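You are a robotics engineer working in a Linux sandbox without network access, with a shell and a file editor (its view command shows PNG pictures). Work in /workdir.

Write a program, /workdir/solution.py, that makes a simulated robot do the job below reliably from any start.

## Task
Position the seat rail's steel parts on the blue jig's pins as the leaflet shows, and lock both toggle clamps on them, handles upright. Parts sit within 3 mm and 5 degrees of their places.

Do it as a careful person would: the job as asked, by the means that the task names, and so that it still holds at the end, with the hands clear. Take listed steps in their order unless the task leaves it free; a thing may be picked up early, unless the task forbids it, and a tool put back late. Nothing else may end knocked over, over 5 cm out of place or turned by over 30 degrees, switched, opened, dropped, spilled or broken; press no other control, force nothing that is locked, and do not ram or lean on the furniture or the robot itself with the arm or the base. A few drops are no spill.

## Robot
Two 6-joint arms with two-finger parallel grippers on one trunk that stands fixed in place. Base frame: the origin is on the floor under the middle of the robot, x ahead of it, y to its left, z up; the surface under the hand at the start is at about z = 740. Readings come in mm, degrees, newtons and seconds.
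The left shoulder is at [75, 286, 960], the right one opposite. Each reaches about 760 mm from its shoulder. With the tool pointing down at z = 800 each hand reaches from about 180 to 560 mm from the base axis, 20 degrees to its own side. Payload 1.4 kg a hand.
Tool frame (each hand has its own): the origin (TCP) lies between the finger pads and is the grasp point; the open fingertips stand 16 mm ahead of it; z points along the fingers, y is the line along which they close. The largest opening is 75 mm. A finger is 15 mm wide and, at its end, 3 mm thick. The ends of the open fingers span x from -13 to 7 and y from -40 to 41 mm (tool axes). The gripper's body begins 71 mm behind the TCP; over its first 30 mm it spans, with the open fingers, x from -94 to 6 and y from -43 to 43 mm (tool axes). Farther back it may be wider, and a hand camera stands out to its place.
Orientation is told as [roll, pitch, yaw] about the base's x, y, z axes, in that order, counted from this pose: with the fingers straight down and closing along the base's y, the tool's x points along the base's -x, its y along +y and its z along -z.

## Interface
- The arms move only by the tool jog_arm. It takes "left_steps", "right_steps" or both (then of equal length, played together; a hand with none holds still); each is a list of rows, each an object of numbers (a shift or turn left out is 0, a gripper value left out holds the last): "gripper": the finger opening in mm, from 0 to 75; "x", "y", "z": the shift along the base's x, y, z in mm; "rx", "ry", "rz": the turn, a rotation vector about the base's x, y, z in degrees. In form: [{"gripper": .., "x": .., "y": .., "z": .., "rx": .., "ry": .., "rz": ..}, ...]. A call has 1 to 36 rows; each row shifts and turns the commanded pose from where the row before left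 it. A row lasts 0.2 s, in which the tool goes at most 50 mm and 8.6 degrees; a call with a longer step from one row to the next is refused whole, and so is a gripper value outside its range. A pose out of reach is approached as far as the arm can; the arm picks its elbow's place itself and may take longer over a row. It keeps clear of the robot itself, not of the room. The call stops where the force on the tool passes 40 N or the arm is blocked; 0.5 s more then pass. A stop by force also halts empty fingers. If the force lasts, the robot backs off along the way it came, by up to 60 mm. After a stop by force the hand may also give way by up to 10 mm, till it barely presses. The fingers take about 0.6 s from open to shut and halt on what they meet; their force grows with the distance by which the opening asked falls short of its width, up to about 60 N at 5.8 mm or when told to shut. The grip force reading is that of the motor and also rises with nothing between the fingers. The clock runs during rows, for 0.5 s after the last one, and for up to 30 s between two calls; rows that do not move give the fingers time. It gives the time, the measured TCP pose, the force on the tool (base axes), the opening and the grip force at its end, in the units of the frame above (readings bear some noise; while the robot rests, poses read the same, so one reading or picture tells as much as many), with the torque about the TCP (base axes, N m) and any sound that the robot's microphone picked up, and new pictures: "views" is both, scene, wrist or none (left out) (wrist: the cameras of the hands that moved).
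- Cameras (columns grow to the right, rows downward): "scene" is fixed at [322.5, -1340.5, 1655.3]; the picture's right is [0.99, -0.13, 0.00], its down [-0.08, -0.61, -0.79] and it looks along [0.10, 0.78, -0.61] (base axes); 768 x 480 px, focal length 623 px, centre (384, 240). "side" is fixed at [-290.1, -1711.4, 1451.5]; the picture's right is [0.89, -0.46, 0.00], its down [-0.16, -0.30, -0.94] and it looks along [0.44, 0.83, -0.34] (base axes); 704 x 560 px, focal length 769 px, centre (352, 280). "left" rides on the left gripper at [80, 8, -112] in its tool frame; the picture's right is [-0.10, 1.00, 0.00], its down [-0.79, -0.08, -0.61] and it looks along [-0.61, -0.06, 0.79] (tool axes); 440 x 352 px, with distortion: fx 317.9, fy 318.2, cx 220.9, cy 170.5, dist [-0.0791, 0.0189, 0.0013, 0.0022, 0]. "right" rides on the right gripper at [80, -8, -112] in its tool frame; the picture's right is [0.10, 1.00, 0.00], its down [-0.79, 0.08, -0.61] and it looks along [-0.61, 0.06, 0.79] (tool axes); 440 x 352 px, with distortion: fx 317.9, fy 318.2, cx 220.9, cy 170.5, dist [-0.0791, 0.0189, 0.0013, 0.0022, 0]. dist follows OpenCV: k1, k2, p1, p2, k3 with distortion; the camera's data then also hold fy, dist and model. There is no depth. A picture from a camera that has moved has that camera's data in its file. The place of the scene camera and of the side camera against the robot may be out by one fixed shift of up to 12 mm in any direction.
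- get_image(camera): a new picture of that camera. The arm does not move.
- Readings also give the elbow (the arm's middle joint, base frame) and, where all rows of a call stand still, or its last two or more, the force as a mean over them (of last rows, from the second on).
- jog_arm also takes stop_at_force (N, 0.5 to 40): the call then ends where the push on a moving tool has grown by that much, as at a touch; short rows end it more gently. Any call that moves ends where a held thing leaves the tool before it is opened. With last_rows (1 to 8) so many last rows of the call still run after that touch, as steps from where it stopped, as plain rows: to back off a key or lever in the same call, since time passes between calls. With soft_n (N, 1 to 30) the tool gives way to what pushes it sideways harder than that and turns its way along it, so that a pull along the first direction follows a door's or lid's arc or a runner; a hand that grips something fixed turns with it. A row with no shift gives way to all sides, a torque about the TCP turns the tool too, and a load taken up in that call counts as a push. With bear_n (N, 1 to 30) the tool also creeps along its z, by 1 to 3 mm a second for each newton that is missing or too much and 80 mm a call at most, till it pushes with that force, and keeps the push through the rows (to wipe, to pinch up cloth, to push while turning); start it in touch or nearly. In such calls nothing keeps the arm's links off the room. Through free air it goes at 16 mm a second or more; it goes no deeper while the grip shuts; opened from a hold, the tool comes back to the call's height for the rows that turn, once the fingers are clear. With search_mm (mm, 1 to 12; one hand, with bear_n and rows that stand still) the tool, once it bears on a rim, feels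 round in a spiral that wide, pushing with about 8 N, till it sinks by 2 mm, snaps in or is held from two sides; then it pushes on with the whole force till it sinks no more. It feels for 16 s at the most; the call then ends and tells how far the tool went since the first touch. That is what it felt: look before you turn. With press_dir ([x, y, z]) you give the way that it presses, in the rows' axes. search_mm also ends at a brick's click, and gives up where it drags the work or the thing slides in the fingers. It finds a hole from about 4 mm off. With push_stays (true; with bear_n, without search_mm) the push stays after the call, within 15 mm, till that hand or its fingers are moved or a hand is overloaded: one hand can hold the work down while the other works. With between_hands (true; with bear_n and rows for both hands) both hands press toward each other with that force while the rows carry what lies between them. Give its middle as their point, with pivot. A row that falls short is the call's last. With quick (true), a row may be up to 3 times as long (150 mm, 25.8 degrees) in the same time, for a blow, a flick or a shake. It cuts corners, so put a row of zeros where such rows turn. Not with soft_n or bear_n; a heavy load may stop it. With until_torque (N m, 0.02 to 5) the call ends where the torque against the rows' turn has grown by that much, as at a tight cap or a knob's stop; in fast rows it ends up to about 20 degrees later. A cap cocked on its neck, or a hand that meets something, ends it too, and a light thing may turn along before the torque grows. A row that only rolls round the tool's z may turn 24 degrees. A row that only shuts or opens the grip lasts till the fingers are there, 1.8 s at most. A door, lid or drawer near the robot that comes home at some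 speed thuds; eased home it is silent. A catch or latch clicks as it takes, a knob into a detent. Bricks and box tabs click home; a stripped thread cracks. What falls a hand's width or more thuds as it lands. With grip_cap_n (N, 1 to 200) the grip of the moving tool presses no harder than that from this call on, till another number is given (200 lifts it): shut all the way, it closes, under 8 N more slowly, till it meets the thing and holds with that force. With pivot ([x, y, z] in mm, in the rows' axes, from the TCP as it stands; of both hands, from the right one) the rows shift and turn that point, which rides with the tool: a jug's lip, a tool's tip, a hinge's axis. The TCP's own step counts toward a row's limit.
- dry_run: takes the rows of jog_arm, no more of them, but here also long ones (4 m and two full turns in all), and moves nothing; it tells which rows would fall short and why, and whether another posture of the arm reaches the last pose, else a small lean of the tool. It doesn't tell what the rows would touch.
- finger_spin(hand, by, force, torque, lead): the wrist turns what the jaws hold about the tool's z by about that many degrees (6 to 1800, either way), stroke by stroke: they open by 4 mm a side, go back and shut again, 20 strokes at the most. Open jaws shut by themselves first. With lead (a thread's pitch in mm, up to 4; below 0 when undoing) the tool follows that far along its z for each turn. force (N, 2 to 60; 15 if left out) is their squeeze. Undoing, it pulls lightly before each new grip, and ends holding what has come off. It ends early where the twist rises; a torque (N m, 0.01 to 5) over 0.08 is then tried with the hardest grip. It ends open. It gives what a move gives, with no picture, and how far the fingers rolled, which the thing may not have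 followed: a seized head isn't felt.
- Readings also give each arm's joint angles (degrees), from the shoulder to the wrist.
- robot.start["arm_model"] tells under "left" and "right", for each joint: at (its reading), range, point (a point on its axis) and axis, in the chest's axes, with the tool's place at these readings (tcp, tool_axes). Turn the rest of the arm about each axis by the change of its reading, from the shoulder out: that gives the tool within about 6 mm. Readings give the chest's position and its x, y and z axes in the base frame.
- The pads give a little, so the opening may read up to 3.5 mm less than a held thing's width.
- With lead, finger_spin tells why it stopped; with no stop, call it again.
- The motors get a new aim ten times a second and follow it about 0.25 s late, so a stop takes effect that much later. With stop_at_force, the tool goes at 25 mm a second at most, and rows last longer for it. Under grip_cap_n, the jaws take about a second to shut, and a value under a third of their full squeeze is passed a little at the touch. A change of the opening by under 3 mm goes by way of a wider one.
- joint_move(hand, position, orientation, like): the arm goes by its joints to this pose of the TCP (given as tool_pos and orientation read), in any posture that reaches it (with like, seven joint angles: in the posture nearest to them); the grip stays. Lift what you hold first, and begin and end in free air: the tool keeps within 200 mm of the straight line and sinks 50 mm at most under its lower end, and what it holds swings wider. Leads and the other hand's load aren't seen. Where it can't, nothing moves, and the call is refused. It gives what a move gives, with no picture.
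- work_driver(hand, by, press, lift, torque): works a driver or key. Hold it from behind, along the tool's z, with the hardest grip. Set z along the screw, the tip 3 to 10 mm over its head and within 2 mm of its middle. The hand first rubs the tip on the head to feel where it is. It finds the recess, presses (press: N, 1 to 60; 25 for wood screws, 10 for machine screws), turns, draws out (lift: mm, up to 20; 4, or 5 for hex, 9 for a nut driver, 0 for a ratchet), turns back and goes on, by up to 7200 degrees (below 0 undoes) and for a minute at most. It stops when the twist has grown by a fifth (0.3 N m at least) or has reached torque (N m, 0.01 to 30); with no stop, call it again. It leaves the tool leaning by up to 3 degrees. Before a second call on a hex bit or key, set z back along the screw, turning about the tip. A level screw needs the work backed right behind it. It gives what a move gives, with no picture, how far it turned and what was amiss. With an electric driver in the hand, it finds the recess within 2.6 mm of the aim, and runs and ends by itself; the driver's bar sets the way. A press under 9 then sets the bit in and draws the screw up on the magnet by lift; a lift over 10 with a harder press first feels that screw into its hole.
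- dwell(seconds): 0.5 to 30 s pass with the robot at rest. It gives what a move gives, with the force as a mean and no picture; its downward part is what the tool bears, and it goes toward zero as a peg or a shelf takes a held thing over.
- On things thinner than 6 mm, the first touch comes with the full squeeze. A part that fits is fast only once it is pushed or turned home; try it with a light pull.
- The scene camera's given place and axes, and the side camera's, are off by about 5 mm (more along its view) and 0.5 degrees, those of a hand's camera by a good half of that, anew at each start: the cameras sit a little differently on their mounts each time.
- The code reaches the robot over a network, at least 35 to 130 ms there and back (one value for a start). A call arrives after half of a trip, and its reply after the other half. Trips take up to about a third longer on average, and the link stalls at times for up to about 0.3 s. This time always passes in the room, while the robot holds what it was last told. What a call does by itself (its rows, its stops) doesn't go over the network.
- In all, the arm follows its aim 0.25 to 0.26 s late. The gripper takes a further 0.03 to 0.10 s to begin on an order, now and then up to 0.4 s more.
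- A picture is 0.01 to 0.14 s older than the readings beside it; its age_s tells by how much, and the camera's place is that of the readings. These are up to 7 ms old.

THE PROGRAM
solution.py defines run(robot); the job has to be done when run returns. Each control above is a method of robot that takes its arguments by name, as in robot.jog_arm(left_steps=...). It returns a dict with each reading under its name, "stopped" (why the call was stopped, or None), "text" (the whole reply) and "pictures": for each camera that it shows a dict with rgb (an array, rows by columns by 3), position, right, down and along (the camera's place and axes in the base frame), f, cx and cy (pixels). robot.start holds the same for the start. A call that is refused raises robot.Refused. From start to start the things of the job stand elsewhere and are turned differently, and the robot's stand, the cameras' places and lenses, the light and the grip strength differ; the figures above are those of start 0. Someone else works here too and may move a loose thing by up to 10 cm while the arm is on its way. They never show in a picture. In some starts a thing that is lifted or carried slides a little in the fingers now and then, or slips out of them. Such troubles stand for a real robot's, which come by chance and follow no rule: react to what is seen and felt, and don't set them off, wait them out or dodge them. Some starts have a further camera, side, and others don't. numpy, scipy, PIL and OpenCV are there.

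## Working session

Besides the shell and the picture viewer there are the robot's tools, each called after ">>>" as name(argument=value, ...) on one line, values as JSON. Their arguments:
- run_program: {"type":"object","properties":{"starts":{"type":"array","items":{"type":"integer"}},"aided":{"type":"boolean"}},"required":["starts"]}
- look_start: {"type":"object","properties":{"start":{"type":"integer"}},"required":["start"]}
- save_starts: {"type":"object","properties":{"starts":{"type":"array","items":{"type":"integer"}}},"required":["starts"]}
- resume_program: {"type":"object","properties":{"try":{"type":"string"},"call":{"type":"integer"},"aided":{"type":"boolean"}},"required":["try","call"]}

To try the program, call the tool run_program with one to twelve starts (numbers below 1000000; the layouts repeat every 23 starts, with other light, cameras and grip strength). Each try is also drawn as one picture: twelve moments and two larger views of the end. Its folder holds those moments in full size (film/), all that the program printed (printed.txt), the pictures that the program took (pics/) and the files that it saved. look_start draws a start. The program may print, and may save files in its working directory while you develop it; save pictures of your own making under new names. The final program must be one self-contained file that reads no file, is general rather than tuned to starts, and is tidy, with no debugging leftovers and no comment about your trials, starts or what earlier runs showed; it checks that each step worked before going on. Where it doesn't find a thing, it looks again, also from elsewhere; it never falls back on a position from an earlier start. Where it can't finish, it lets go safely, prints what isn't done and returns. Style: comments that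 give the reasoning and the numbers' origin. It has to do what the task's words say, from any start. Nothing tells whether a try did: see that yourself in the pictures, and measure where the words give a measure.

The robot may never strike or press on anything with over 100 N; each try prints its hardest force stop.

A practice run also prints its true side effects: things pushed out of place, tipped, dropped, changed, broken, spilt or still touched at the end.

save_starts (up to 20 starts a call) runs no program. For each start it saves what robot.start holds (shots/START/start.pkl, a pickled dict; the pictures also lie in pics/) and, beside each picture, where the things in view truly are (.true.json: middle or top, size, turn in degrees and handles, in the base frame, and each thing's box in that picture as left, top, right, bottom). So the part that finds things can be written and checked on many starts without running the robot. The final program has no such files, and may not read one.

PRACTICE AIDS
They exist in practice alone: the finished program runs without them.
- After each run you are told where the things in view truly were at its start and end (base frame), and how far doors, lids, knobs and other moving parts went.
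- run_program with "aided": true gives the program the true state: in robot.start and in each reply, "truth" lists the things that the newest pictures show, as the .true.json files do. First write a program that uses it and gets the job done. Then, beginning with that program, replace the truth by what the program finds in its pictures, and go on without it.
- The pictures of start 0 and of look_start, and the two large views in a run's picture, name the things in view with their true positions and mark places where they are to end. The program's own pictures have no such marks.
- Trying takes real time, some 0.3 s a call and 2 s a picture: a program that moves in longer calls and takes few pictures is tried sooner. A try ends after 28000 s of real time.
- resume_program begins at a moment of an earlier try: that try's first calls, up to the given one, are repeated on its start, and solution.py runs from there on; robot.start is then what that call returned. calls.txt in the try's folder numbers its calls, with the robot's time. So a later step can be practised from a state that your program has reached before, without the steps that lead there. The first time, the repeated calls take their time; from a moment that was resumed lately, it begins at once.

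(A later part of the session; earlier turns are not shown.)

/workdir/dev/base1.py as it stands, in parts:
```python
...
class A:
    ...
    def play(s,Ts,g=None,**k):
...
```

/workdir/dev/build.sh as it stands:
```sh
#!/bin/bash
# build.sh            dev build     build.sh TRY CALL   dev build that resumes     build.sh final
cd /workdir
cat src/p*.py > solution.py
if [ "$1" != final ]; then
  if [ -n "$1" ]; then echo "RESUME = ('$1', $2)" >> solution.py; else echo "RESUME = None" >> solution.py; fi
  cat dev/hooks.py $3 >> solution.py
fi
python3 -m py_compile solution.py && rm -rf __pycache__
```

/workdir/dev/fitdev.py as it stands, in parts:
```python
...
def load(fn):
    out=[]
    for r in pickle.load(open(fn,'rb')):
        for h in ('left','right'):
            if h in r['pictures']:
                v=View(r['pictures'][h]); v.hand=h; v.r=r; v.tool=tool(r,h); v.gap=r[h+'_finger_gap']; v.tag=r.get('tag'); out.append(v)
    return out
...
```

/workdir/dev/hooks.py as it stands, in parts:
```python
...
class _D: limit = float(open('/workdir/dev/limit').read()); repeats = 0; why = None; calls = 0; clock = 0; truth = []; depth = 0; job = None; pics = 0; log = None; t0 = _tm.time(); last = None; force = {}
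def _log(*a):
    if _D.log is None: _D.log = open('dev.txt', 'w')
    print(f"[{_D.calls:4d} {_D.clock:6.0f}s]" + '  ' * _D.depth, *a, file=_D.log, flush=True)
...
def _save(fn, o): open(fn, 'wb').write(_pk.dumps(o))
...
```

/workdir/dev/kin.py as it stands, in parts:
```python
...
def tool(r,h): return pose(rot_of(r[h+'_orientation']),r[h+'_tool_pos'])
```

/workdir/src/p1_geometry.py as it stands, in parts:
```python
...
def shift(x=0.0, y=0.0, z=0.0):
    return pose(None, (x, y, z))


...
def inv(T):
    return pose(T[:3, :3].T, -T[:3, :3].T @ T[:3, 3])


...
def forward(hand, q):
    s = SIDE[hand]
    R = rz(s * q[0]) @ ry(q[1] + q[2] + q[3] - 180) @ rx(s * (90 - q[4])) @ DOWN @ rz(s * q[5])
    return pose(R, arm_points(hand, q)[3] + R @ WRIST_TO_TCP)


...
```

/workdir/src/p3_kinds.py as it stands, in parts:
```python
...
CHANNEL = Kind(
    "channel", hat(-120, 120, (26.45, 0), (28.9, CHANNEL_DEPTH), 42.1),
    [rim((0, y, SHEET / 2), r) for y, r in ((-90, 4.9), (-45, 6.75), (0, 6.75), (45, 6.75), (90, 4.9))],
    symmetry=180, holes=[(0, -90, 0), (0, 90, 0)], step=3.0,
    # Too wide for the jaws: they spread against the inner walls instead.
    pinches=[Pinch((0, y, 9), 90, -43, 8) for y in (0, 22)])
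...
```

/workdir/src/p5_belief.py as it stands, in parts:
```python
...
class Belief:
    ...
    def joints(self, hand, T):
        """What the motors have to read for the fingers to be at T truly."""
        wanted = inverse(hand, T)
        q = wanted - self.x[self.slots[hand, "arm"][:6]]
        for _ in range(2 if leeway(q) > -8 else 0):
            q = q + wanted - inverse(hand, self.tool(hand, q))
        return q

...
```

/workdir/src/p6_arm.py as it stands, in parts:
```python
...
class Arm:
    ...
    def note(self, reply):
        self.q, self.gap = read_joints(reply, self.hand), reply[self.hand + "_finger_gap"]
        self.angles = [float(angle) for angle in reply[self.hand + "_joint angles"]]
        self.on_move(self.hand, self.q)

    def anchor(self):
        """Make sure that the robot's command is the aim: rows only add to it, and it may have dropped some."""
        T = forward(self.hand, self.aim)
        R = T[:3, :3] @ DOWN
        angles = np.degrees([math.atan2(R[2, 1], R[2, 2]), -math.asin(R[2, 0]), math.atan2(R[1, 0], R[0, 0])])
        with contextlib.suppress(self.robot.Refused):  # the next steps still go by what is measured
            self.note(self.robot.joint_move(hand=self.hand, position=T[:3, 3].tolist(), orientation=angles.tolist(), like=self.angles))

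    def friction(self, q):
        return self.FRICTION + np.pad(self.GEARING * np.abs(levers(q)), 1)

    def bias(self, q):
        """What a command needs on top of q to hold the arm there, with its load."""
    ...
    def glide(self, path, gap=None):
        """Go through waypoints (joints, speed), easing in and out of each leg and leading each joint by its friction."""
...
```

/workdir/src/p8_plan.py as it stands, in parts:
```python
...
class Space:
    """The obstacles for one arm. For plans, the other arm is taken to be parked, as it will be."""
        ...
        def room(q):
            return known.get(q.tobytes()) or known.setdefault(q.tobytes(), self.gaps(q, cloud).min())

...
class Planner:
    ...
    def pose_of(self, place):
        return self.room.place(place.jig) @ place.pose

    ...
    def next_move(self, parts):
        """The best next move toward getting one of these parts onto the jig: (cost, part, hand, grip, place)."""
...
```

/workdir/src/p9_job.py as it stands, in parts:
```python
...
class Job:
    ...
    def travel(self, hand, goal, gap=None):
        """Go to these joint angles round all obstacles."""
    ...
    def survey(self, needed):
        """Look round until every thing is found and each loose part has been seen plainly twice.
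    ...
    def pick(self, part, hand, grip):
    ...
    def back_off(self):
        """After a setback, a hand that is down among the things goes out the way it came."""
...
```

```bash
cd /workdir; sed -n 316,380p runs/039_start54/dev.txt | cut -c1-180; ls tmp/x*.py; cat $(ls -t tmp/x*.py | head -1)
```

```text
[ 264    859s] pick bulkhead right grip(w48.6 pitch40)
[ 265    866s]   travel left [ 244.9  378.4 1045.2] q[-25.  -9.  98.  86.  90.   0.] off[ 0.1 -0.2 -0.2 -0.1 -0.  -0.1] legs[23] (1 calls, cpu 0.1)
[ 265    866s]   look_at right bulkhead 112.4
[ 266    872s]     travel right [ 598.7 -188.2  819.3] q[  6.  60.  52.  53.  52. -71.] off[ 0.   0.8 -1.   0.5  0.9 -0.3] legs[30] (1 calls, cpu 0.1)
[ 267    872s]     look right: jig q0.74 sh0.4 s6; bulkh q0.79 sh1.0 s1 e[ 4.3 -4.3 -0.2] -1d tilt0/0 (1 calls, cpu 0.8)
[ 268    875s]   travel right [ 608.1 -121.5  796.4] q[ 12.  67.  45.  48.  54. -63.] off[ 0.3 -0.4  0.5 -0.3  0.3  0.1] legs[22] (1 calls, cpu 0.0)
[ 269    875s]   look right: jig q0.76 sh0.3 s7 (1 calls, cpu 0.7)
[ 271    882s]     nudge shake off [ 0.  -0.   1.7 -0.6  0.1 -0.1] dp [-5.  -1.3 -8. ] F[ 1.1 -0.1 -1. ] (1 calls, cpu 0.0)
[ 272    886s]     nudge shake off [ 0.1 -0.   0.6 -0.1  0.1  0.2] dp [-2.7  0.3 -3.1] F[ 1.1 -0.3 -0.2] (1 calls, cpu 0.0)
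[ 272    886s]   settle tol (2.0, 4.5) miss [ 1.9 -2.7] sag[-0.  -0.2 -0.5  0.1 -0.1 -0. ] (3 calls, cpu 0.0)
[ 273    889s]   slide miss [ 3.7 -1.8  5.6 -0.8  0.5  0.6] F[-1.1  0.3 -1. ] (1 calls, cpu 0.0)
[ 274    893s]     nudge shake off [-0.  -0.2  0.2  0.   0.1  0. ] dp [-0.1 -0.6  1. ] F[-1.   0.3 -0.9] (1 calls, cpu 0.0)
[ 275    898s]     nudge shake off [ 0.1 -0.9  0.5 -0.5  0.1  0.2] dp [2.  1.6 6.3] F[ 3.1  1.3 -0.6] (1 calls, cpu 0.0)
[ 276    903s]     nudge shake off [ 0.  -0.4  0.4 -0.1  0.1 -0. ] dp [-0.3 -0.3  1.4] F[ 1.6  0.2 -0.7] (1 calls, cpu 0.0)
[ 277    908s]     nudge shake off [-0.1 -0.7  0.5 -0.2  0.   0.1] dp [ 0.6 -0.8  4. ] F[-3.3 -0.5  0.3] (1 calls, cpu 0.0)
[ 278    912s]     nudge shake off [-0.1 -0.4  0.2  0.  -0.   0. ] dp [ 0.6 -0.3  3.3] F[-0.6  0.  -0.6] (1 calls, cpu 0.0)
[ 279    917s]     nudge shake off [ 0.1 -0.5 -0.2  0.1  0.   0.2] dp [2.3 1.3 6.2] F[-1.7 -0.4  0.5] (1 calls, cpu 0.0)
[ 280    922s]     nudge shake off [-0.  -0.3 -0.5  0.   0.1  0. ] dp [3.3 0.4 5.7] F[-3.9 -0.3  0.3] (1 calls, cpu 0.0)
[ 280    922s]   settle SETBACK the right arm won't come to rest at its aim
[ 280    922s] pick SETBACK the right arm won't come to rest at its aim
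[ 280    922s] back_off
[ 281    923s]   nudge off [ 0.   0.  -0.3  0.3  0.   0. ] dp [0.1 0.1 0.8] F[4.6 0.3 0. ] (1 calls, cpu 0.0)
[ 282    924s]   nudge off [-0.1 -0.2  0.  -0.1  0.   0. ] dp [ 1.3 -0.7  2.4] F[-3.2 -0.9  0.2] (1 calls, cpu 0.0)
[ 283    926s]   nudge off [ 0.   0.7 -0.6  0.6  0.1  0. ] dp [-1.3 -0.2 -4. ] F[ 1.1  0.5 -0.7] (1 calls, cpu 0.0)
[ 284    928s]   nudge off [ 0.  -0.1 -0.6  0.3  0.   0.1] dp [1.4 0.6 3.6] F[-1.1  0.6 -0.2] (1 calls, cpu 0.0)
[ 284    928s] survey
[ 284    928s] next_move [608.7 -96.1 739.6] -> 19.3 bulkhead right grip(w48.6 pitch-20) table[254.   -3.5 740. ]@-110 (0 calls, cpu 1.1)
[ 284    928s] pick bulkhead right grip(w48.6 pitch-20)
[ 284    928s]   look_at right bulkhead 112.4
[ 287    940s]     travel right [ 609.  -128.2  872.4] q[  8.  61.  46.  61.  70. 109.] off[ 0.  -0.5 -1.8  0.6 -0.2  0.1] legs[24, 13] (3 calls, cpu 0.3)
[ 288    940s]     look right: jig q0.77 sh0.1 s2; bulkh q0.93 sh1.0 s4D e[ 3.3 -4.4 -0.3] 0d tilt0/0 (1 calls, cpu 0.7)
[ 288    940s] pick SETBACK the bulkhead lies otherwise than it seemed
[ 288    940s] back_off
[ 288    940s] survey
[ 288    940s] next_move [614.5 -95.1 739.5] -> 24.1 bulkhead right grip(w48.6 pitch50) table[ 625.3 -331.6  740. ]@47 (0 calls, cpu 1.3)
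[ 288    940s] pick bulkhead right grip(w48.6 pitch50)
[ 288    940s]   look_at right bulkhead 112.4
[ 290    952s]     travel right [ 615.  -199.3  808.7] q[  1.  72.  36.  62.  41. -81.] off[-0.   0.4 -1.3  0.6  0.3  0. ] legs[15] (2 calls, cpu 0.1)
[ 291    952s]     look right: jig q0.75 sh0.6 s21; bulkh q0.92 sh1.0 s4 e[ 3.6 -4.3 -0.2] 1d tilt0/0 (1 calls, cpu 0.8)
[ 292    955s]   travel right [ 609.4 -128.   791.9] q[  9.  69.  45.  47.  42. -69.] off[-0.1  0.8 -1.1  0.8 -0.4 -0.1] legs[21] (1 calls, cpu 0.0)
[ 293    955s]   look right: jig q0.76 sh0.5 s3 (1 calls, cpu 0.8)
[ 295    962s]     nudge shake off [-0.1 -0.8  1.  -1.2 -0.1  0.1] dp [ 1.9 -0.1  3.4] F[-4.5 -0.6  0.5] (1 calls, cpu 0.0)
[ 295    962s]   settle tol (2.0, 4.5) miss [1.8 3. ] sag[-0.   0.  -0.7  0.4 -0.  -0. ] (2 calls, cpu 0.0)
[ 296    964s]   slide miss [-8.3 -2.8 -6.1  0.9 -0.4 -1.1] F[-5.5 -0.8  1.2] (1 calls, cpu 0.0)
[ 297    969s]     nudge shake off [-0.1  0.7 -1.   0.9 -0.1 -0. ] dp [-0.8 -0.5 -2. ] F[4.9 0.  1.2] (1 calls, cpu 0.0)
[ 298    974s]     nudge shake off [-0.1  0.5 -0.6  1.  -0.3 -0.3] dp [-2.  -0.5 -2.4] F[ 3.2  0.3 -0.1] (1 calls, cpu 0.0)
[ 299    978s]     nudge shake off [-0.1  0.8 -1.1  0.6 -0.3 -0.1] dp [ 0.5 -0.5 -2.4] F[5.3 0.5 1.7] (1 calls, cpu 0.0)
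[ 299    978s]   settle tol (2.0, 2.3) miss [ 0.8 -2.3] sag[-0.   0.  -0.7  0.4 -0.  -0. ] (3 calls, cpu 0.0)
[ 300    980s]   grip 0 cap 200 -> 47.8 54.5N (1 calls, cpu 0.0)
[ 301    982s]   slide miss [ 5.9  5.8  2.8 -0.6  0.2  0.8] F[ 4.3  0.4 -0.6] (1 calls, cpu 0.0)
[ 302    982s]   look right: jig q0.67 sh0.4 s2; bulkh* q0.89 sh0.8 s1 e[ 3.2 -4.3 -0.5] 1d tilt1/1 (1 calls, cpu 0.6)
[ 302    982s] put bulkhead right table[ 625.3 -331.6  740. ]@47
[ 306   1000s]   travel right [ 604.8 -313.7  794.7] q[  8.  46.  93.   0. 127.  40.] off[-0.3 -0.1 -0.4  0.  -0.2 -0.4] legs[21, 16, 23, 15, 10] (4 calls, cpu 0.9)
[ 307   1000s]   look right: bulkh* q0.88 sh0.8 s0 e[ 1.2 -2.6  0.5] 0d tilt0/0 (1 calls, cpu 0.4)
[ 309   1006s]     nudge shake off [ 0.   0.3 -0.5  0.2 -0.2 -0.1] dp [ 1.5  0.6 -0.7] F[ 1.5  0.1 -0.2] (1 calls, cpu 0.0)
[ 309   1006s]   settle tol (3.0, 4.5) miss [ 1.6 -0.7] sag[-0.  -0.1 -0.5  0.4  0.  -0. ] (2 calls, cpu 0.0)
[ 310   1009s]   slide miss [ 0.1 -0.6 -0.9 -0.1  0.1 -0.2] F[-1.2 -0.5 -0.3] (1 calls, cpu 0.0)
[ 311   1014s]     nudge shake off [ 0.1 -0.1 -0.1  0.3  0.1  0.1] dp [-0.1  0.8  0.7] F[ 2.8  0.5 -0.1] (1 calls, cpu 0.0)
[ 311   1014s]   press tol 1.0 miss [0.2 0.8] (1 calls, cpu 0.0)
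[ 312   1015s]   grip 55.6 cap 200 -> 55.8 0.2N (1 calls, cpu 0.0)
[ 313   1018s]   slide miss [-1.   1.7  0.2 -0.   0.   0. ] F[-1.5 -0.6 -1.1] (1 calls, cpu 0.0)
[ 313   1018s] look_at right bulkhead 120.0
[ 314   1024s]   travel right [ 505.3 -311.4  828.2] q[ -2.  20. 128. -16.  92.  14.] off[ 0.   0.4 -1.1  1.2  0.4  0. ] legs[11, 17, 21] (1 calls, cpu 0.5)
[ 315   1024s]   look right: bulkh q0.82 sh1.0 s1 e[ 3.  -5.2  0.2] -1d tilt0/0 (1 calls, cpu 0.7)
[ 315   1024s] survey
tmp/x1.py
tmp/x2.py
tmp/x3.py
tmp/x4.py
tmp/x5.py
tmp/x6.py
tmp/x7.py
tmp/x8.py
tmp/x9.py
def experiment(job, robot):
    rng=np.random.default_rng(int(abs(robot.start['right_tool_pos'][0])*10)); res=[]
    def rows(poses,gap):
        out=[]
        for A,B in itertools.pairwise(poses):
            v=np.r_[B[:3,3]-A[:3,3],np.degrees(cv2.Rodrigues(B[:3,:3]@A[:3,:3].T)[0].ravel())]
            out.append(dict(zip(('x','y','z','rx','ry','rz'),map(float,v)),gripper=float(gap)))
        return out
    while len(res)<450:
        hand=HANDS[rng.random()<0.3]; gap=rng.choice([16,16,33,60,75]); s=SIDE[hand]
        R=twist([0,0,0,*rng.normal(0,22,2),0])[:3,:3]@rz(rng.uniform(0,360))@DOWN
        y,z=s*rng.uniform(-450,60),rng.choice([rng.uniform(755,810),rng.uniform(755,900)])
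        def clear(x):
            T=pose(R,(x,y,z)); q=inverse(hand,T)
            return min(clearance(SHELF,np.eye(4),carry_balls(T,hand_balls(gap))),clearance(SHELF,np.eye(4),link_balls(hand,q)[12:])),leeway(q)
        x=380
        while x>100 and clear(x)[0]>0: x-=2
        xs=x+45-2.5*np.arange(29)
        if x<=100 or x>370 or min(clear(v)[1] for v in xs[::4])<0: continue
        q0=job.arms[hand].q; q1=inverse(hand,pose(R,(xs[0]+40,y,z)))
        if leeway(q1)<0: continue
        mid=q1.copy(); mid[1:5]=(15,70,70,90)
        path=[forward(hand,q) for q in (q0,(q0+mid)/2,mid,(2*mid+q1)/3,(mid+2*q1)/3,q1)]+[pose(R,(v,y,z)) for v in xs]
        try: rep=robot.dry_run(**{hand+'_steps':rows(path,gap)})
        except robot.Refused as e: print(e); continue
        res.append(dict(hand=hand,gap=gap,R=R,y=y,z=z,xs=xs,x=x,text=rep['text']))
        if len(res)<3: print(rep['text'][:900])
        _save('res.pkl',res)
```

```bash
cd /workdir; cat > tmp/x10.py <<'E'
def experiment(job, robot):
    job.survey([CHANNEL]); room=job.room; b=job.belief
    for _ in range(4):
        try:
            job.survey([CHANNEL])
            _,part,hand,grip,place=job.planner.next_move([p for p in room.parts if p.kind is CHANNEL]); job.pick(part,hand,grip); break
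        except Setback: job.back_off()
    arm=job.arms[hand]; held=inv(b.tool(hand))@room.place(part)
    T=shift(z=78)@job.planner.pose_of(place)@inv(held); job.travel(hand,b.joints(hand,T)); arm.sag=arm.SAG.copy()
    rng=np.random.default_rng(1); res=[]
    V={'2/4':(2,3,1.35,.5,8),'2/3':(2,2,1.35,.5,8),'2/3L':(2,2,1.35,.1,14),'2/4L':(2,3,1.1,.05,14),'3/3':(3,2,1.35,.4,10),'3/4':(3,3,1.2,.3,10),'1/3':(1,2,2.2,.4,26),'1/4':(1,3,2.2,.4,26),'ramp':None}
    for rep in range(7):
        for name,v in V.items():
            goal=b.joints(hand,shift(*rng.uniform(-2,2,3))@T); bias,fr=arm.bias(goal),arm.friction(goal); q0=arm.q; t0=_D.clock
            if v is None:
                lead=goal+np.clip((goal-arm.q)/.15,-1,1)*fr
                arm.play(np.array([*np.linspace(arm.q,lead,8)[1:],lead,lead,(lead+goal)/2,goal])+bias)
            else:
                n,ag,a0,a1,m=v
                aims=arm.q+np.outer((0.5,1,1),goal-arm.q)+np.clip((goal-arm.q)/0.3,-1,1)*fr
                sw=(np.linspace(a0,a1,m)*(-1)**np.arange(m)).repeat(n)[:,None]
                arm.play(np.array([*aims,*(goal+sw*np.where(np.arange(6)==ag,-fr,fr)),goal])+bias)
            res.append((name,goal,arm.q-goal,forward(hand,arm.q)[:3,3]-forward(hand,goal)[:3,3],np.array(_D.last[hand+'_wrist_force']),_D.clock-t0))
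            _log(*res[-1])
            if rep==0:
                q=arm.q; arm.note(robot.dwell(seconds=1.5)); _log('   dwell',(arm.q-q)*10)
        arm.anchor(); _save('res.pkl',res)
E
dev/build.sh "" "" tmp/x10.py
cat > tmp/a10.py <<'E'
import pickle,sys,numpy as np
np.set_printoptions(precision=2,suppress=True,linewidth=170)
for r in sys.argv[1:]:
    R=pickle.load(open(f'runs/{r}/res.pkl','rb')); print(r,R[0][1].round())
    for n in dict.fromkeys(x[0] for x in R):
        o,d,t=(np.array([x[i] for x in R if x[0]==n]) for i in (2,3,5))
        print(f'{n:6s} t{t.mean():.1f} off',o.mean(0)[1:4],'sd',o.std(0),'dp',d.mean(0),'sd',d.std(0))
E
```

```text
(no output)
```

>>> run_program(starts=[54,64,72], aided=true)

```text
start 54: the program ran to its end; ended at 596 s after 138 calls; force stops 0; side effects: rail channel is still touched; picture: runs/040_start54/film.png
truly, at the start (base frame, mm): deep rail channel middle [405.0, 454.0, 753.0], turned -137.0 degrees; shallow closing panel middle [318.0, -213.0, 748.0], turned -66.0 degrees; dark bulkhead middle [320.0, 155.0, 751.0], turned -176.0 degrees; weld nut middle [379.0, 202.0, 745.0], turned -57.0 degrees; seat bracket middle [547.0, 293.0, 759.0], turned -83.0 degrees; dark bulkhead middle [604.0, -94.0, 751.0], turned -98.0 degrees; weld nut middle [328.0, 84.0, 745.0], turned 109.0 degrees; seat bracket middle [556.0, -381.0, 759.0], turned -53.0 degrees; belt bracket middle [566.0, -218.0, 757.0], turned -159.0 degrees; red toggle clamp arm middle [482.0, 209.0, 891.0], turned to 88.0 degrees (shut -3.0, open 91.0); red toggle clamp middle [482.0, 273.0, 851.0], turned to 88.0 degrees (shut 0.0, open 88.0); yellow toggle clamp middle [482.0, -173.0, 851.0], turned to 88.0 degrees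 (shut 0.0, open 88.0); yellow toggle clamp arm middle [482.0, -109.0, 891.0], turned to 88.0 degrees (shut -3.0, open 91.0)
truly, at the end (base frame, mm): deep rail channel middle [498.0, 38.0, 874.0], turned 90.0 degrees; shallow closing panel middle [318.0, -213.0, 748.0], turned -66.0 degrees; dark bulkhead middle [320.0, 155.0, 751.0], turned -176.0 degrees; weld nut middle [379.0, 202.0, 745.0], turned -57.0 degrees; seat bracket middle [547.0, 293.0, 759.0], turned -83.0 degrees; dark bulkhead middle [604.0, -94.0, 751.0], turned -98.0 degrees; weld nut middle [328.0, 84.0, 745.0], turned 109.0 degrees; seat bracket middle [556.0, -381.0, 759.0], turned -53.0 degrees; belt bracket middle [566.0, -218.0, 757.0], turned -159.0 degrees; yellow toggle clamp arm middle [482.0, -109.0, 891.0], turned to 88.0 degrees (shut -3.0, open 91.0); red toggle clamp arm middle [482.0, 209.0, 891.0], turned to 88.0 degrees (shut -3.0, open 91.0); yellow toggle clamp middle [482.0, -173.0, 851.0], turned to 88.0 degrees (shut 0.0, open 88.0); red toggle clamp middle [482.0, 273.0, 851.0], turned to 88.0 degrees (shut 0.0, open 88.0); leaflet middle [725.0, 164.0, 873.0], turned -97.0 degrees
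truly, parts that move: red toggle clamp arm turns from -3 (shut) to 91 (open) degrees: 88 at the start, 88 to 88 on the way, 88 at the end; red toggle clamp turns from 0 (shut) to 88 (open) degrees: 88 at the start, 88 to 88 on the way, 88 at the end; yellow toggle clamp turns from 0 (shut) to 88 (open) degrees: 88 at the start, 88 to 88 on the way, 88 at the end; yellow toggle clamp arm turns from -3 (shut) to 91 (open) degrees: 88 at the start, 88 to 88 on the way, 88 at the end

start 64: the program ran to its end; ended at 571 s after 128 calls; force stops 0; side effects: rail channel is still touched; picture: runs/040_start64/film.png
truly, at the start (base frame, mm): deep rail channel middle [363.0, 51.0, 753.0], turned -89.0 degrees; shallow closing panel middle [437.0, -519.0, 748.0], turned 178.0 degrees; dark bulkhead middle [416.0, -215.0, 751.0], turned 11.0 degrees; weld nut middle [339.0, 213.0, 745.0], turned -29.0 degrees; seat bracket middle [494.0, 163.0, 759.0], turned -114.0 degrees; dark bulkhead middle [605.0, 186.0, 751.0], turned 20.0 degrees; weld nut middle [438.0, 27.0, 745.0], turned -23.0 degrees; seat bracket middle [582.0, -399.0, 759.0], turned 80.0 degrees; belt bracket middle [328.0, -144.0, 757.0], turned 90.0 degrees; yellow toggle clamp arm middle [532.0, -259.0, 891.0], turned to 88.0 degrees (shut -3.0, open 91.0); yellow toggle clamp middle [532.0, -323.0, 851.0], turned to 88.0 degrees (shut 0.0, open 88.0); red toggle clamp arm middle [532.0, 60.0, 891.0], turned to 88.0 degrees (shut -3.0, open 91.0); red toggle clamp middle [532.0, 124.0, 851.0], turned to 88.0 degrees (shut 0.0, open 88.0)
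truly, at the end (base frame, mm): deep rail channel middle [538.0, -101.0, 865.0], turned 90.0 degrees; shallow closing panel middle [437.0, -519.0, 748.0], turned 178.0 degrees; dark bulkhead middle [416.0, -215.0, 751.0], turned 11.0 degrees; weld nut middle [339.0, 213.0, 745.0], turned -29.0 degrees; seat bracket middle [494.0, 163.0, 759.0], turned -114.0 degrees; dark bulkhead middle [605.0, 186.0, 751.0], turned 20.0 degrees; weld nut middle [438.0, 27.0, 745.0], turned -23.0 degrees; seat bracket middle [582.0, -399.0, 759.0], turned 80.0 degrees; belt bracket middle [328.0, -144.0, 757.0], turned 90.0 degrees; yellow toggle clamp arm middle [532.0, -259.0, 891.0], turned to 88.0 degrees (shut -3.0, open 91.0); red toggle clamp arm middle [532.0, 60.0, 891.0], turned to 88.0 degrees (shut -3.0, open 91.0); yellow toggle clamp middle [532.0, -323.0, 851.0], turned to 88.0 degrees (shut 0.0, open 88.0); red toggle clamp middle [532.0, 124.0, 851.0], turned to 88.0 degrees (shut 0.0, open 88.0); leaflet middle [815.0, -23.0, 873.0], turned -102.0 degrees
truly, parts that move: yellow toggle clamp arm turns from -3 (shut) to 91 (open) degrees: 88 at the start, 88 to 88 on the way, 88 at the end; yellow toggle clamp turns from 0 (shut) to 88 (open) degrees: 88 at the start, 88 to 88 on the way, 88 at the end; red toggle clamp arm turns from -3 (shut) to 91 (open) degrees: 88 at the start, 88 to 88 on the way, 88 at the end; red toggle clamp turns from 0 (shut) to 88 (open) degrees: 88 at the start, 88 to 88 on the way, 88 at the end

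start 72: the program ran to its end; ended at 532 s after 120 calls; force stops 0; side effects: rail channel is still touched; picture: runs/040_start72/film.png
truly, at the start (base frame, mm): deep rail channel middle [313.0, 16.0, 753.0], turned -91.0 degrees; shallow closing panel middle [319.0, -491.0, 748.0], turned -91.0 degrees; dark bulkhead middle [376.0, -215.0, 751.0], turned -139.0 degrees; weld nut middle [285.0, -310.0, 745.0], turned -166.0 degrees; seat bracket middle [596.0, 82.0, 759.0], turned 61.0 degrees; dark bulkhead middle [266.0, -196.0, 751.0], turned 35.0 degrees; weld nut middle [400.0, 31.0, 745.0], turned -17.0 degrees; seat bracket middle [460.0, -486.0, 759.0], turned -63.0 degrees; belt bracket middle [355.0, -324.0, 757.0], turned -69.0 degrees; yellow toggle clamp arm middle [482.0, -359.0, 891.0], turned to 88.0 degrees (shut -3.0, open 91.0); red toggle clamp arm middle [482.0, -41.0, 891.0], turned to 88.0 degrees (shut -3.0, open 91.0); red toggle clamp middle [482.0, 23.0, 851.0], turned to 88.0 degrees (shut 0.0, open 88.0); yellow toggle clamp middle [482.0, -423.0, 851.0], turned to 88.0 degrees (shut 0.0, open 88.0); leaflet middle [717.0, -317.0, 873.0], turned -93.0 degrees
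truly, at the end (base frame, mm): deep rail channel middle [485.0, -201.0, 863.0], turned -90.0 degrees; shallow closing panel middle [319.0, -491.0, 748.0], turned -91.0 degrees; dark bulkhead middle [376.0, -215.0, 751.0], turned -139.0 degrees; weld nut middle [285.0, -310.0, 745.0], turned -166.0 degrees; seat bracket middle [596.0, 82.0, 759.0], turned 61.0 degrees; dark bulkhead middle [266.0, -196.0, 751.0], turned 35.0 degrees; weld nut middle [400.0, 31.0, 745.0], turned -17.0 degrees; seat bracket middle [460.0, -486.0, 759.0], turned -63.0 degrees; belt bracket middle [355.0, -324.0, 757.0], turned -69.0 degrees; yellow toggle clamp arm middle [482.0, -359.0, 891.0], turned to 88.0 degrees (shut -3.0, open 91.0); red toggle clamp arm middle [482.0, -41.0, 891.0], turned to 88.0 degrees (shut -3.0, open 91.0); yellow toggle clamp middle [482.0, -423.0, 851.0], turned to 88.0 degrees (shut 0.0, open 88.0); red toggle clamp middle [482.0, 23.0, 851.0], turned to 88.0 degrees (shut 0.0, open 88.0); leaflet middle [717.0, -317.0, 873.0], turned -93.0 degrees
truly, parts that move: yellow toggle clamp arm turns from -3 (shut) to 91 (open) degrees: 88 at the start, 88 to 88 on the way, 88 at the end; red toggle clamp arm turns from -3 (shut) to 91 (open) degrees: 88 at the start, 88 to 88 on the way, 88 at the end; red toggle clamp turns from 0 (shut) to 88 (open) degrees: 88 at the start, 88 to 88 on the way, 88 at the end; yellow toggle clamp turns from 0 (shut) to 88 (open) degrees: 88 at the start, 88 to 88 on the way, 88 at the end
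```

```bash
cd /workdir; python3 tmp/a10.py 040_start54 040_start64 040_start72; grep dwell runs/040_start64/dev.txt | cut -c1-100
```

```text
040_start54 [ 34.  58.  41.  75.  80. -54.]
2/4    t5.0 off [ 0.27  0.44 -0.28] sd [0.14 0.41 1.01 0.54 0.15 0.12] dp [-0.59  0.49 -4.18] sd [1.67 1.07 4.74]
2/3    t4.7 off [-0.2   0.46 -0.54] sd [0.05 1.   2.36 1.66 0.14 0.16] dp [ 1.06 -1.22 -0.05] sd [1.78 1.55 5.4 ]
2/3L   t7.1 off [-0.01  0.08 -0.06] sd [0.05 0.38 0.76 0.54 0.07 0.11] dp [ 0.2   0.21 -0.26] sd [0.69 0.56 3.64]
2/4L   t7.1 off [ 0.18 -0.15 -0.03] sd [0.07 0.36 0.43 0.29 0.1  0.1 ] dp [ 0.51 -0.05 -0.77] sd [0.93 0.7  3.35]
3/3    t7.5 off [-0.23  0.68 -0.44] sd [0.09 0.48 0.7  0.38 0.08 0.14] dp [-0.6  -0.11 -1.1 ] sd [1.08 1.06 3.67]
3/4    t7.5 off [-0.18  0.19 -0.35] sd [0.05 0.72 0.94 1.11 0.19 0.08] dp [ 1.24 -0.33  0.79] sd [2.29 1.89 4.75]
1/3    t6.7 off [-0.28  1.25 -0.8 ] sd [0.07 0.83 1.7  1.04 0.12 0.15] dp [-0.49  0.42 -2.99] sd [1.83 1.34 4.89]
1/4    t10.1 off [-0.19  0.48 -0.55] sd [0.08 0.52 1.25 0.66 0.2  0.12] dp [ 0.56 -0.29 -0.35] sd [3.67 2.29 7.98]
ramp   t2.9 off [ 0.25  0.35 -0.44] sd [0.07 1.89 3.75 1.93 0.17 0.06] dp [ 0.12 -0.59 -3.54] sd [3.3  2.45 6.46]
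040_start64 [ 19.  56.  45.  75.  89. 106.]
2/4    t4.9 off [-0.12  0.45 -0.57] sd [0.11 0.25 0.52 0.32 0.05 0.09] dp [ 0.85 -0.13 -0.91] sd [0.68 1.01 1.22]
2/3    t4.7 off [ 0.15  0.05 -0.42] sd [0.04 0.39 0.62 0.29 0.07 0.14] dp [ 1.42  0.09 -1.43] sd [1.32 0.49 4.61]
2/3L   t7.1 off [ 0.12  0.02 -0.38] sd [0.05 0.47 0.36 0.21 0.05 0.11] dp [ 1.3   0.28 -1.01] sd [0.5  0.31 3.59]
2/4L   t7.1 off [-0.11  0.15 -0.46] sd [0.04 0.38 0.4  0.22 0.04 0.07] dp [ 1.74 -0.25  0.33] sd [0.62 0.54 3.34]
3/3    t7.5 off [ 0.    0.5  -0.62] sd [0.04 0.31 0.64 0.39 0.06 0.09] dp [ 0.76 -0.24 -2.23] sd [0.97 0.21 2.66]
3/4    t7.5 off [-0.35  0.28 -0.5 ] sd [0.08 0.34 0.59 0.33 0.06 0.08] dp [1.5  0.31 1.86] sd [1.24 0.43 4.1 ]
1/3    t6.9 off [-0.18  0.64 -0.65] sd [0.05 0.39 0.37 0.18 0.05 0.09] dp [ 0.37  0.2  -1.37] sd [0.87 0.32 3.31]
1/4    t10.3 off [-0.16  0.19 -0.42] sd [0.07 0.41 0.76 0.4  0.07 0.15] dp [1.28 0.12 0.57] sd [1.22 0.82 4.19]
ramp   t2.9 off [-0.38  0.1  -0.28] sd [0.07 0.41 0.75 0.43 0.07 0.13] dp [1.21 0.39 2.87] sd [0.9  0.68 3.5 ]
040_start72 [ 20.  39.  76.  62.  92. -68.]
2/4    t4.6 off [-0.06  0.13 -0.31] sd [0.06 0.13 0.33 0.19 0.09 0.12] dp [ 0.85  0.04 -0.07] sd [0.91 0.37 1.28]
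2/3    t4.6 off [ 0.06  0.06 -0.41] sd [0.05 0.21 0.37 0.22 0.05 0.06] dp [ 1.43  0.18 -0.58] sd [1.   0.57 1.47]
2/3L   t7.0 off [ 0.02  0.15 -0.34] sd [0.06 0.14 0.28 0.16 0.08 0.11] dp [ 0.75 -0.04 -0.73] sd [1.05 0.36 1.22]
2/4L   t7.0 off [-0.02  0.07 -0.4 ] sd [0.02 0.16 0.25 0.08 0.07 0.08] dp [ 1.45 -0.02 -0.08] sd [1.15 0.34 0.98]
3/3    t7.4 off [ 0.01  0.1  -0.43] sd [0.05 0.2  0.31 0.24 0.1  0.06] dp [ 1.18  0.33 -0.51] sd [0.68 0.42 1.15]
3/4    t7.4 off [ 0.01  0.19 -0.36] sd [0.06 0.12 0.36 0.16 0.08 0.09] dp [ 0.57  0.05 -0.8 ] sd [1.13 0.4  1.12]
1/3    t6.6 off [ 0.15  0.2  -0.45] sd [0.03 0.13 0.19 0.1  0.06 0.07] dp [ 0.65  0.33 -1.85] sd [0.78 0.32 1.29]
1/4    t9.0 off [-0.12 -0.03 -0.3 ] sd [0.11 0.14 0.23 0.18 0.06 0.1 ] dp [1.53 0.62 1.01] sd [1.09 0.71 1.18]
ramp   t2.8 off [-0.17 -0.26 -0.17] sd [0.06 0.21 0.26 0.16 0.05 0.07] dp [2.19 0.57 2.41] sd [0.67 0.68 1.63]
[  44    141s]    dwell [ 0.   0.  -0.5  0.5  0.   0. ]
[  46    148s]    dwell [-0.2  0.1 -0.6  0.3 -1.  -0.2]
[  48    157s]    dwell [ 0.  -1.8  3.5 -3.6  0.6  0.1]
[  50    166s]    dwell [0. 0. 0. 0. 0. 0.]
[  52    176s]    dwell [ 0.1 -1.6  2.7 -2.   0.3  0.1]
[  54    186s]    dwell [ 0.1 -0.8  1.4 -0.7  0.   0.1]
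[  56    195s]    dwell [ 0.  -0.   0.3 -0.2  0.   0. ]
[  59    207s]    dwell [-0.2 -0.7  1.4 -1.6  0.3 -0.2]
[  61    212s]    dwell [ 0.   0.6 -1.9  2.2 -0.3 -0. ]
```

```bash
cd /workdir; python3 - <<'E'
import pickle,numpy as np
np.set_printoptions(precision=1,suppress=True,linewidth=170)
R=pickle.load(open('runs/040_start54/res.pkl','rb'))
for i,x in enumerate(R[:45]): print(i,x[0],x[1][2].round(1),x[2][1:4],x[3],x[4],round(x[5],1))
E
grep -n "anchor\|!!\|dwell" runs/040_start54/dev.txt | cut -c1-200 | head -30
```

```text
0 2/4 40.5 [ 0.9  1.3 -0.6] [ -2.9   2.5 -13.3] [ 5.4 -3.7 -3.1] 4.9
1 2/3 31.1 [ 0.8  0.5 -0.3] [-1.2  0.8 -9.1] [-2.2  1.6 -4.4] 4.8
2 2/3L 36.0 [-0.4  0.5 -0.4] [0.2 0.1 0.6] [-3.7  2.1 -3.5] 7.1
3 2/4L 40.0 [ 0.3 -0.2  0. ] [ 0.4  0.  -1.9] [-2.1  1.2 -4. ] 7.1
4 3/3 40.5 [ 0.7  0.8 -0.6] [-1.3  1.4 -9.2] [ 0.8 -1.7 -3.7] 7.5
5 3/4 43.1 [-0.5  0.9 -0.7] [ 0.6  0.4 -0.1] [-2.2  0.3 -5. ] 7.5
6 1/3 47.6 [ 0.3  1.7 -0.8] [ -3.2   2.6 -10.1] [ 4.3 -2.6 -4. ] 6.7
7 1/4 47.0 [-0.2  0.8 -0.4] [-0.3  1.3 -1.8] [ 3.3 -2.9 -3. ] 9.9
8 ramp 38.2 [-0.5  0.2 -0.5] [ 1.2 -1.3  2.8] [ 0.3 -0.6 -4. ] 3.0
9 2/4 42.3 [ 0.2  0.2 -0.2] [-0.4 -0.6 -2.7] [ 4.7 -2.5 -3.9] 4.9
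10 2/3 38.8 [ 0.3 -1.8  0.9] [ 1.6 -1.5  5. ] [ 1.6 -0.5 -2.5] 4.7
11 2/3L 37.1 [ 0.5 -1.6  1.1] [ 0.4 -0.6  2.9] [ 3.  -0.7 -3.3] 7.0
12 2/4L 40.2 [ 0.6  0.2 -0.2] [-0.9  0.3 -5.6] [ 2.9 -2.1 -3.1] 7.1
13 3/3 40.7 [-0.1 -0.3 -0.3] [ 1.7 -2.1  2.3] [ 3.2 -1.1 -2.9] 7.4
14 3/4 36.7 [-0.1  0.1  0.2] [-0.6  1.   0.7] [ 4.2 -2.3 -2.5] 7.6
15 1/3 44.3 [ 0.5 -0.3  0.1] [-0.3 -0.5 -2.5] [-2.4  1.4 -4.2] 6.7
16 1/4 40.3 [ 0.5  0.8 -0.8] [-0.6 -0.2 -7.7] [ 1.2 -1.4 -4.6] 9.9
17 ramp 18.4 [ 0.3 -1.4 -1.3] [ 7.3 -5.5  3.7] [-0.9 -0.2 -2.6] 2.9
18 2/4 44.3 [ 0.4 -1.6  0.9] [2.9 0.3 3.9] [ 3.9 -2.6 -2.7] 4.9
19 2/3 44.2 [ 0.3  0.6 -0.3] [-1.   0.7 -5. ] [ 2.7 -1.9 -3.2] 4.7
20 2/3L 43.1 [ 0.1 -0.1  0.2] [-0.2  0.5 -0.6] [ 4.3 -2.5 -2.5] 7.1
21 2/4L 48.5 [0.1 0.1 0.1] [-0.6  0.8 -1.4] [ 2.4 -1.8 -3.3] 7.2
22 3/3 41.9 [-0.2  0.6 -0.2] [-1.2  0.5 -1. ] [ 1.5 -0.3 -2.8] 7.5
23 3/4 16.9 [-0.7  1.8 -2.8] [ 6.3 -4.6 -1.7] [ 1.8 -1.6 -4.6] 7.5
24 1/3 33.4 [-0.3 -0.8  0.1] [ 2.3 -1.8  6.4] [-3.8  1.3 -3.8] 6.6
25 1/4 40.5 [-0.5  0.3 -0.3] [ 0.1 -1.4  2.7] [-0.1  0.3 -4.4] 10.2
26 ramp 43.4 [0.5 0.1 0. ] [-0.9  0.9 -4.9] [-0.1 -0.6 -4.2] 2.9
27 2/4 40.1 [-0.3  1.3 -0.9] [-1.4 -0.4 -3.2] [-2.4  1.3 -4.5] 5.1
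28 2/3 14.5 [-2.5  5.8 -4.5] [ 3.7 -3.7 -2.9] [ 1.6 -0.7 -3.7] 4.7
29 2/3L 41.1 [ 0.3  0.5 -0.5] [ 0.7  0.9 -4.2] [-2.6  1.9 -5.6] 7.0
30 2/4L 37.5 [-0.1  0.3 -0.3] [ 0.9  0.5 -0.4] [ 2.3 -1.4 -3.2] 7.1
31 3/3 40.8 [-0.6  1.4 -0.9] [-0.8  0.5 -0.8] [-1.3  0.7 -5. ] 7.4
32 3/4 40.1 [ 0.8 -0.1  0. ] [ 0.1  1.5 -6.1] [ 2.9 -2.  -2.9] 7.5
33 1/3 44.4 [-0.6  1.6 -1. ] [-1.8  0.5 -2.7] [-2.9  1.4 -4.5] 6.7
34 1/4 36.0 [-0.1  2.7 -1.2] [ -4.1   2.5 -10.8] [ 3.3 -2.7 -4.4] 10.2
35 ramp 41.3 [-0.1  0.8 -0.1] [-1.4  2.2 -3. ] [ 2.5 -1.6 -3.2] 2.9
36 2/4 29.9 [-0.3  1.5 -0.7] [-1.6  0.8 -3.9] [ 1.4 -1.1 -3.4] 5.0
37 2/3 43.6 [-0.2  0.1 -0.1] [-0.2 -0.7  1. ] [-1.7  0.2 -4.9] 4.6
38 2/3L 36.5 [ 0.2  1.  -0.6] [-1.3  0.4 -6.2] [-2.7  0.6 -6.3] 7.1
39 2/4L 42.7 [ 0.4 -0.1 -0.3] [ 0.4 -1.2 -3.1] [ 0.4 -0.2 -3.9] 7.0
40 3/3 47.6 [-0.5  0.3 -0.2] [-0.2 -1.   2.9] [ 0.6  1.1 -4. ] 7.5
41 3/4 43.9 [-0.1 -0.1  0.4] [-1.1  0.4  1. ] [ 3.  -2.5 -2.6] 7.5
42 1/3 41.5 [-0.2  0.7 -0.2] [-1.5  0.7 -1.6] [-0.1  0.2 -5.1] 6.6
43 1/4 47.4 [-0.   1.  -0.5] [-1.4  1.7 -4.1] [-1.1  0.  -4.4] 10.1
44 ramp 35.8 [ 0.4 -1.2  0.4] [ 0.7 -2.3  1.8] [ 0.  -0.6 -3.8] 3.1
59:[  54    168s]    dwell [-0.3 -0.7  2.6 -3.3 -0.2 -0.1]
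61:[  56    175s]    dwell [ 0.1 -0.1 -4.4 -0.4 -0.1 -0.1]
63:[  58    184s]    dwell [ 0.   0.8 -1.8  1.   0.   0. ]
65:[  60    194s]    dwell [-0.2 -0.5  0.7 -0.8 -0.8 -0.1]
67:[  62    203s]    dwell [ 0.3 -1.3  2.  -1.6  0.6  0.4]
69:[  64    213s]    dwell [ 0.   0.6 -1.4  0.8  0.   0. ]
71:[  66    222s]    dwell [ 1.  -1.8  3.1 -2.1  0.6  0.2]
73:[  69    234s]    dwell [ 0.1 -0.3  0.9 -0.5  0.   0.1]
75:[  71    239s]    dwell [-0.4  1.7 -3.2  2.5 -0.7 -0.6]
130:[ 138    596s] anchor [ 0.  -0.4 -2.9 -0.2  0.1  0. ]
```

```bash
cd /workdir; cat > tmp/x11.py <<'E'
def experiment(job, robot):
    hand='left'; arm=job.arms[hand]; res=[]; rng=np.random.default_rng(1)
    arm.glide([(Space.PARKED,1.)])
    for base in ([0,40,43,85,90,0],[0,57,43,75,90,0],[0,57,60,20,90,0],[0,57,33,80,90,0]):
        base=np.array(base,float); arm.glide([(base,1.)]); arm.anchor()
        for rep in range(7):
            goal=base+rng.uniform(-.3,.3,6); bias,fr=arm.bias(goal),arm.friction(goal); t0=_D.clock
            n,ag,a0,a1,m=2,2,1.35,.3,10
            aims=arm.q+np.outer((0.5,1,1),goal-arm.q)+np.clip((goal-arm.q)/0.3,-1,1)*fr
            sw=(np.linspace(a0,a1,m)*(-1)**np.arange(m)).repeat(n)[:,None]
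            arm.play(np.array([*aims,*(goal+sw*np.where(np.arange(6)==ag,-fr,fr)),goal])+bias)
            res.append((str(base[1:4]),goal,arm.q-goal,forward(hand,arm.q)[:3,3]-forward(hand,goal)[:3,3],np.array(_D.last[hand+'_wrist_force']),_D.clock-t0))
            _log(res[-1][0],*res[-1][2:])
            if rep==0:
                for k in range(10):
                    arm.note(robot.dwell(seconds=.5)); _log('   dwell',(arm.q-goal)[1:4],(np.array(arm.angles)[[1,3,4]]-goal[1:4]),forward(hand,arm.q)[:3,3]-forward(hand,goal)[:3,3],_D.last[hand+'_wrist_force'])
        _save('res.pkl',res)
E
dev/build.sh "" "" tmp/x11.py
```

```text
(no output)
```

>>> run_program(starts=[72], aided=true)

```text
start 72: the program ran to its end; ended at 214 s after 77 calls; force stops 0; side effects: none; picture: runs/041_start72/film.png
truly, at the start (base frame, mm): deep rail channel middle [313.0, 16.0, 753.0], turned -91.0 degrees; shallow closing panel middle [319.0, -491.0, 748.0], turned -91.0 degrees; dark bulkhead middle [376.0, -215.0, 751.0], turned -139.0 degrees; weld nut middle [285.0, -310.0, 745.0], turned -166.0 degrees; seat bracket middle [596.0, 82.0, 759.0], turned 61.0 degrees; dark bulkhead middle [266.0, -196.0, 751.0], turned 35.0 degrees; weld nut middle [400.0, 31.0, 745.0], turned -17.0 degrees; seat bracket middle [460.0, -486.0, 759.0], turned -63.0 degrees; belt bracket middle [355.0, -324.0, 757.0], turned -69.0 degrees; yellow toggle clamp arm middle [482.0, -359.0, 891.0], turned to 88.0 degrees (shut -3.0, open 91.0); red toggle clamp arm middle [482.0, -41.0, 891.0], turned to 88.0 degrees (shut -3.0, open 91.0); red toggle clamp middle [482.0, 23.0, 851.0], turned to 88.0 degrees (shut 0.0, open 88.0); yellow toggle clamp middle [482.0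, -423.0, 851.0], turned to 88.0 degrees (shut 0.0, open 88.0); leaflet middle [717.0, -317.0, 873.0], turned -93.0 degrees
truly, at the end (base frame, mm): deep rail channel middle [313.0, 16.0, 753.0], turned -91.0 degrees; shallow closing panel middle [319.0, -491.0, 748.0], turned -91.0 degrees; dark bulkhead middle [376.0, -215.0, 751.0], turned -139.0 degrees; weld nut middle [285.0, -310.0, 745.0], turned -166.0 degrees; seat bracket middle [596.0, 82.0, 759.0], turned 61.0 degrees; dark bulkhead middle [266.0, -196.0, 751.0], turned 35.0 degrees; weld nut middle [400.0, 31.0, 745.0], turned -17.0 degrees; seat bracket middle [460.0, -486.0, 759.0], turned -63.0 degrees; belt bracket middle [355.0, -324.0, 757.0], turned -69.0 degrees; yellow toggle clamp arm middle [482.0, -359.0, 891.0], turned to 88.0 degrees (shut -3.0, open 91.0); red toggle clamp arm middle [482.0, -41.0, 891.0], turned to 88.0 degrees (shut -3.0, open 91.0); red toggle clamp middle [482.0, 23.0, 851.0], turned to 88.0 degrees (shut 0.0, open 88.0); yellow toggle clamp middle [482.0, -423.0, 851.0], turned to 88.0 degrees (shut 0.0, open 88.0); leaflet middle [717.0, -317.0, 873.0], turned -93.0 degrees
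truly, parts that move: yellow toggle clamp arm turns from -3 (shut) to 91 (open) degrees: 88 at the start, 88 to 88 on the way, 88 at the end; red toggle clamp arm turns from -3 (shut) to 91 (open) degrees: 88 at the start, 88 to 88 on the way, 88 at the end; red toggle clamp turns from 0 (shut) to 88 (open) degrees: 88 at the start, 88 to 88 on the way, 88 at the end; yellow toggle clamp turns from 0 (shut) to 88 (open) degrees: 88 at the start, 88 to 88 on the way, 88 at the end
```

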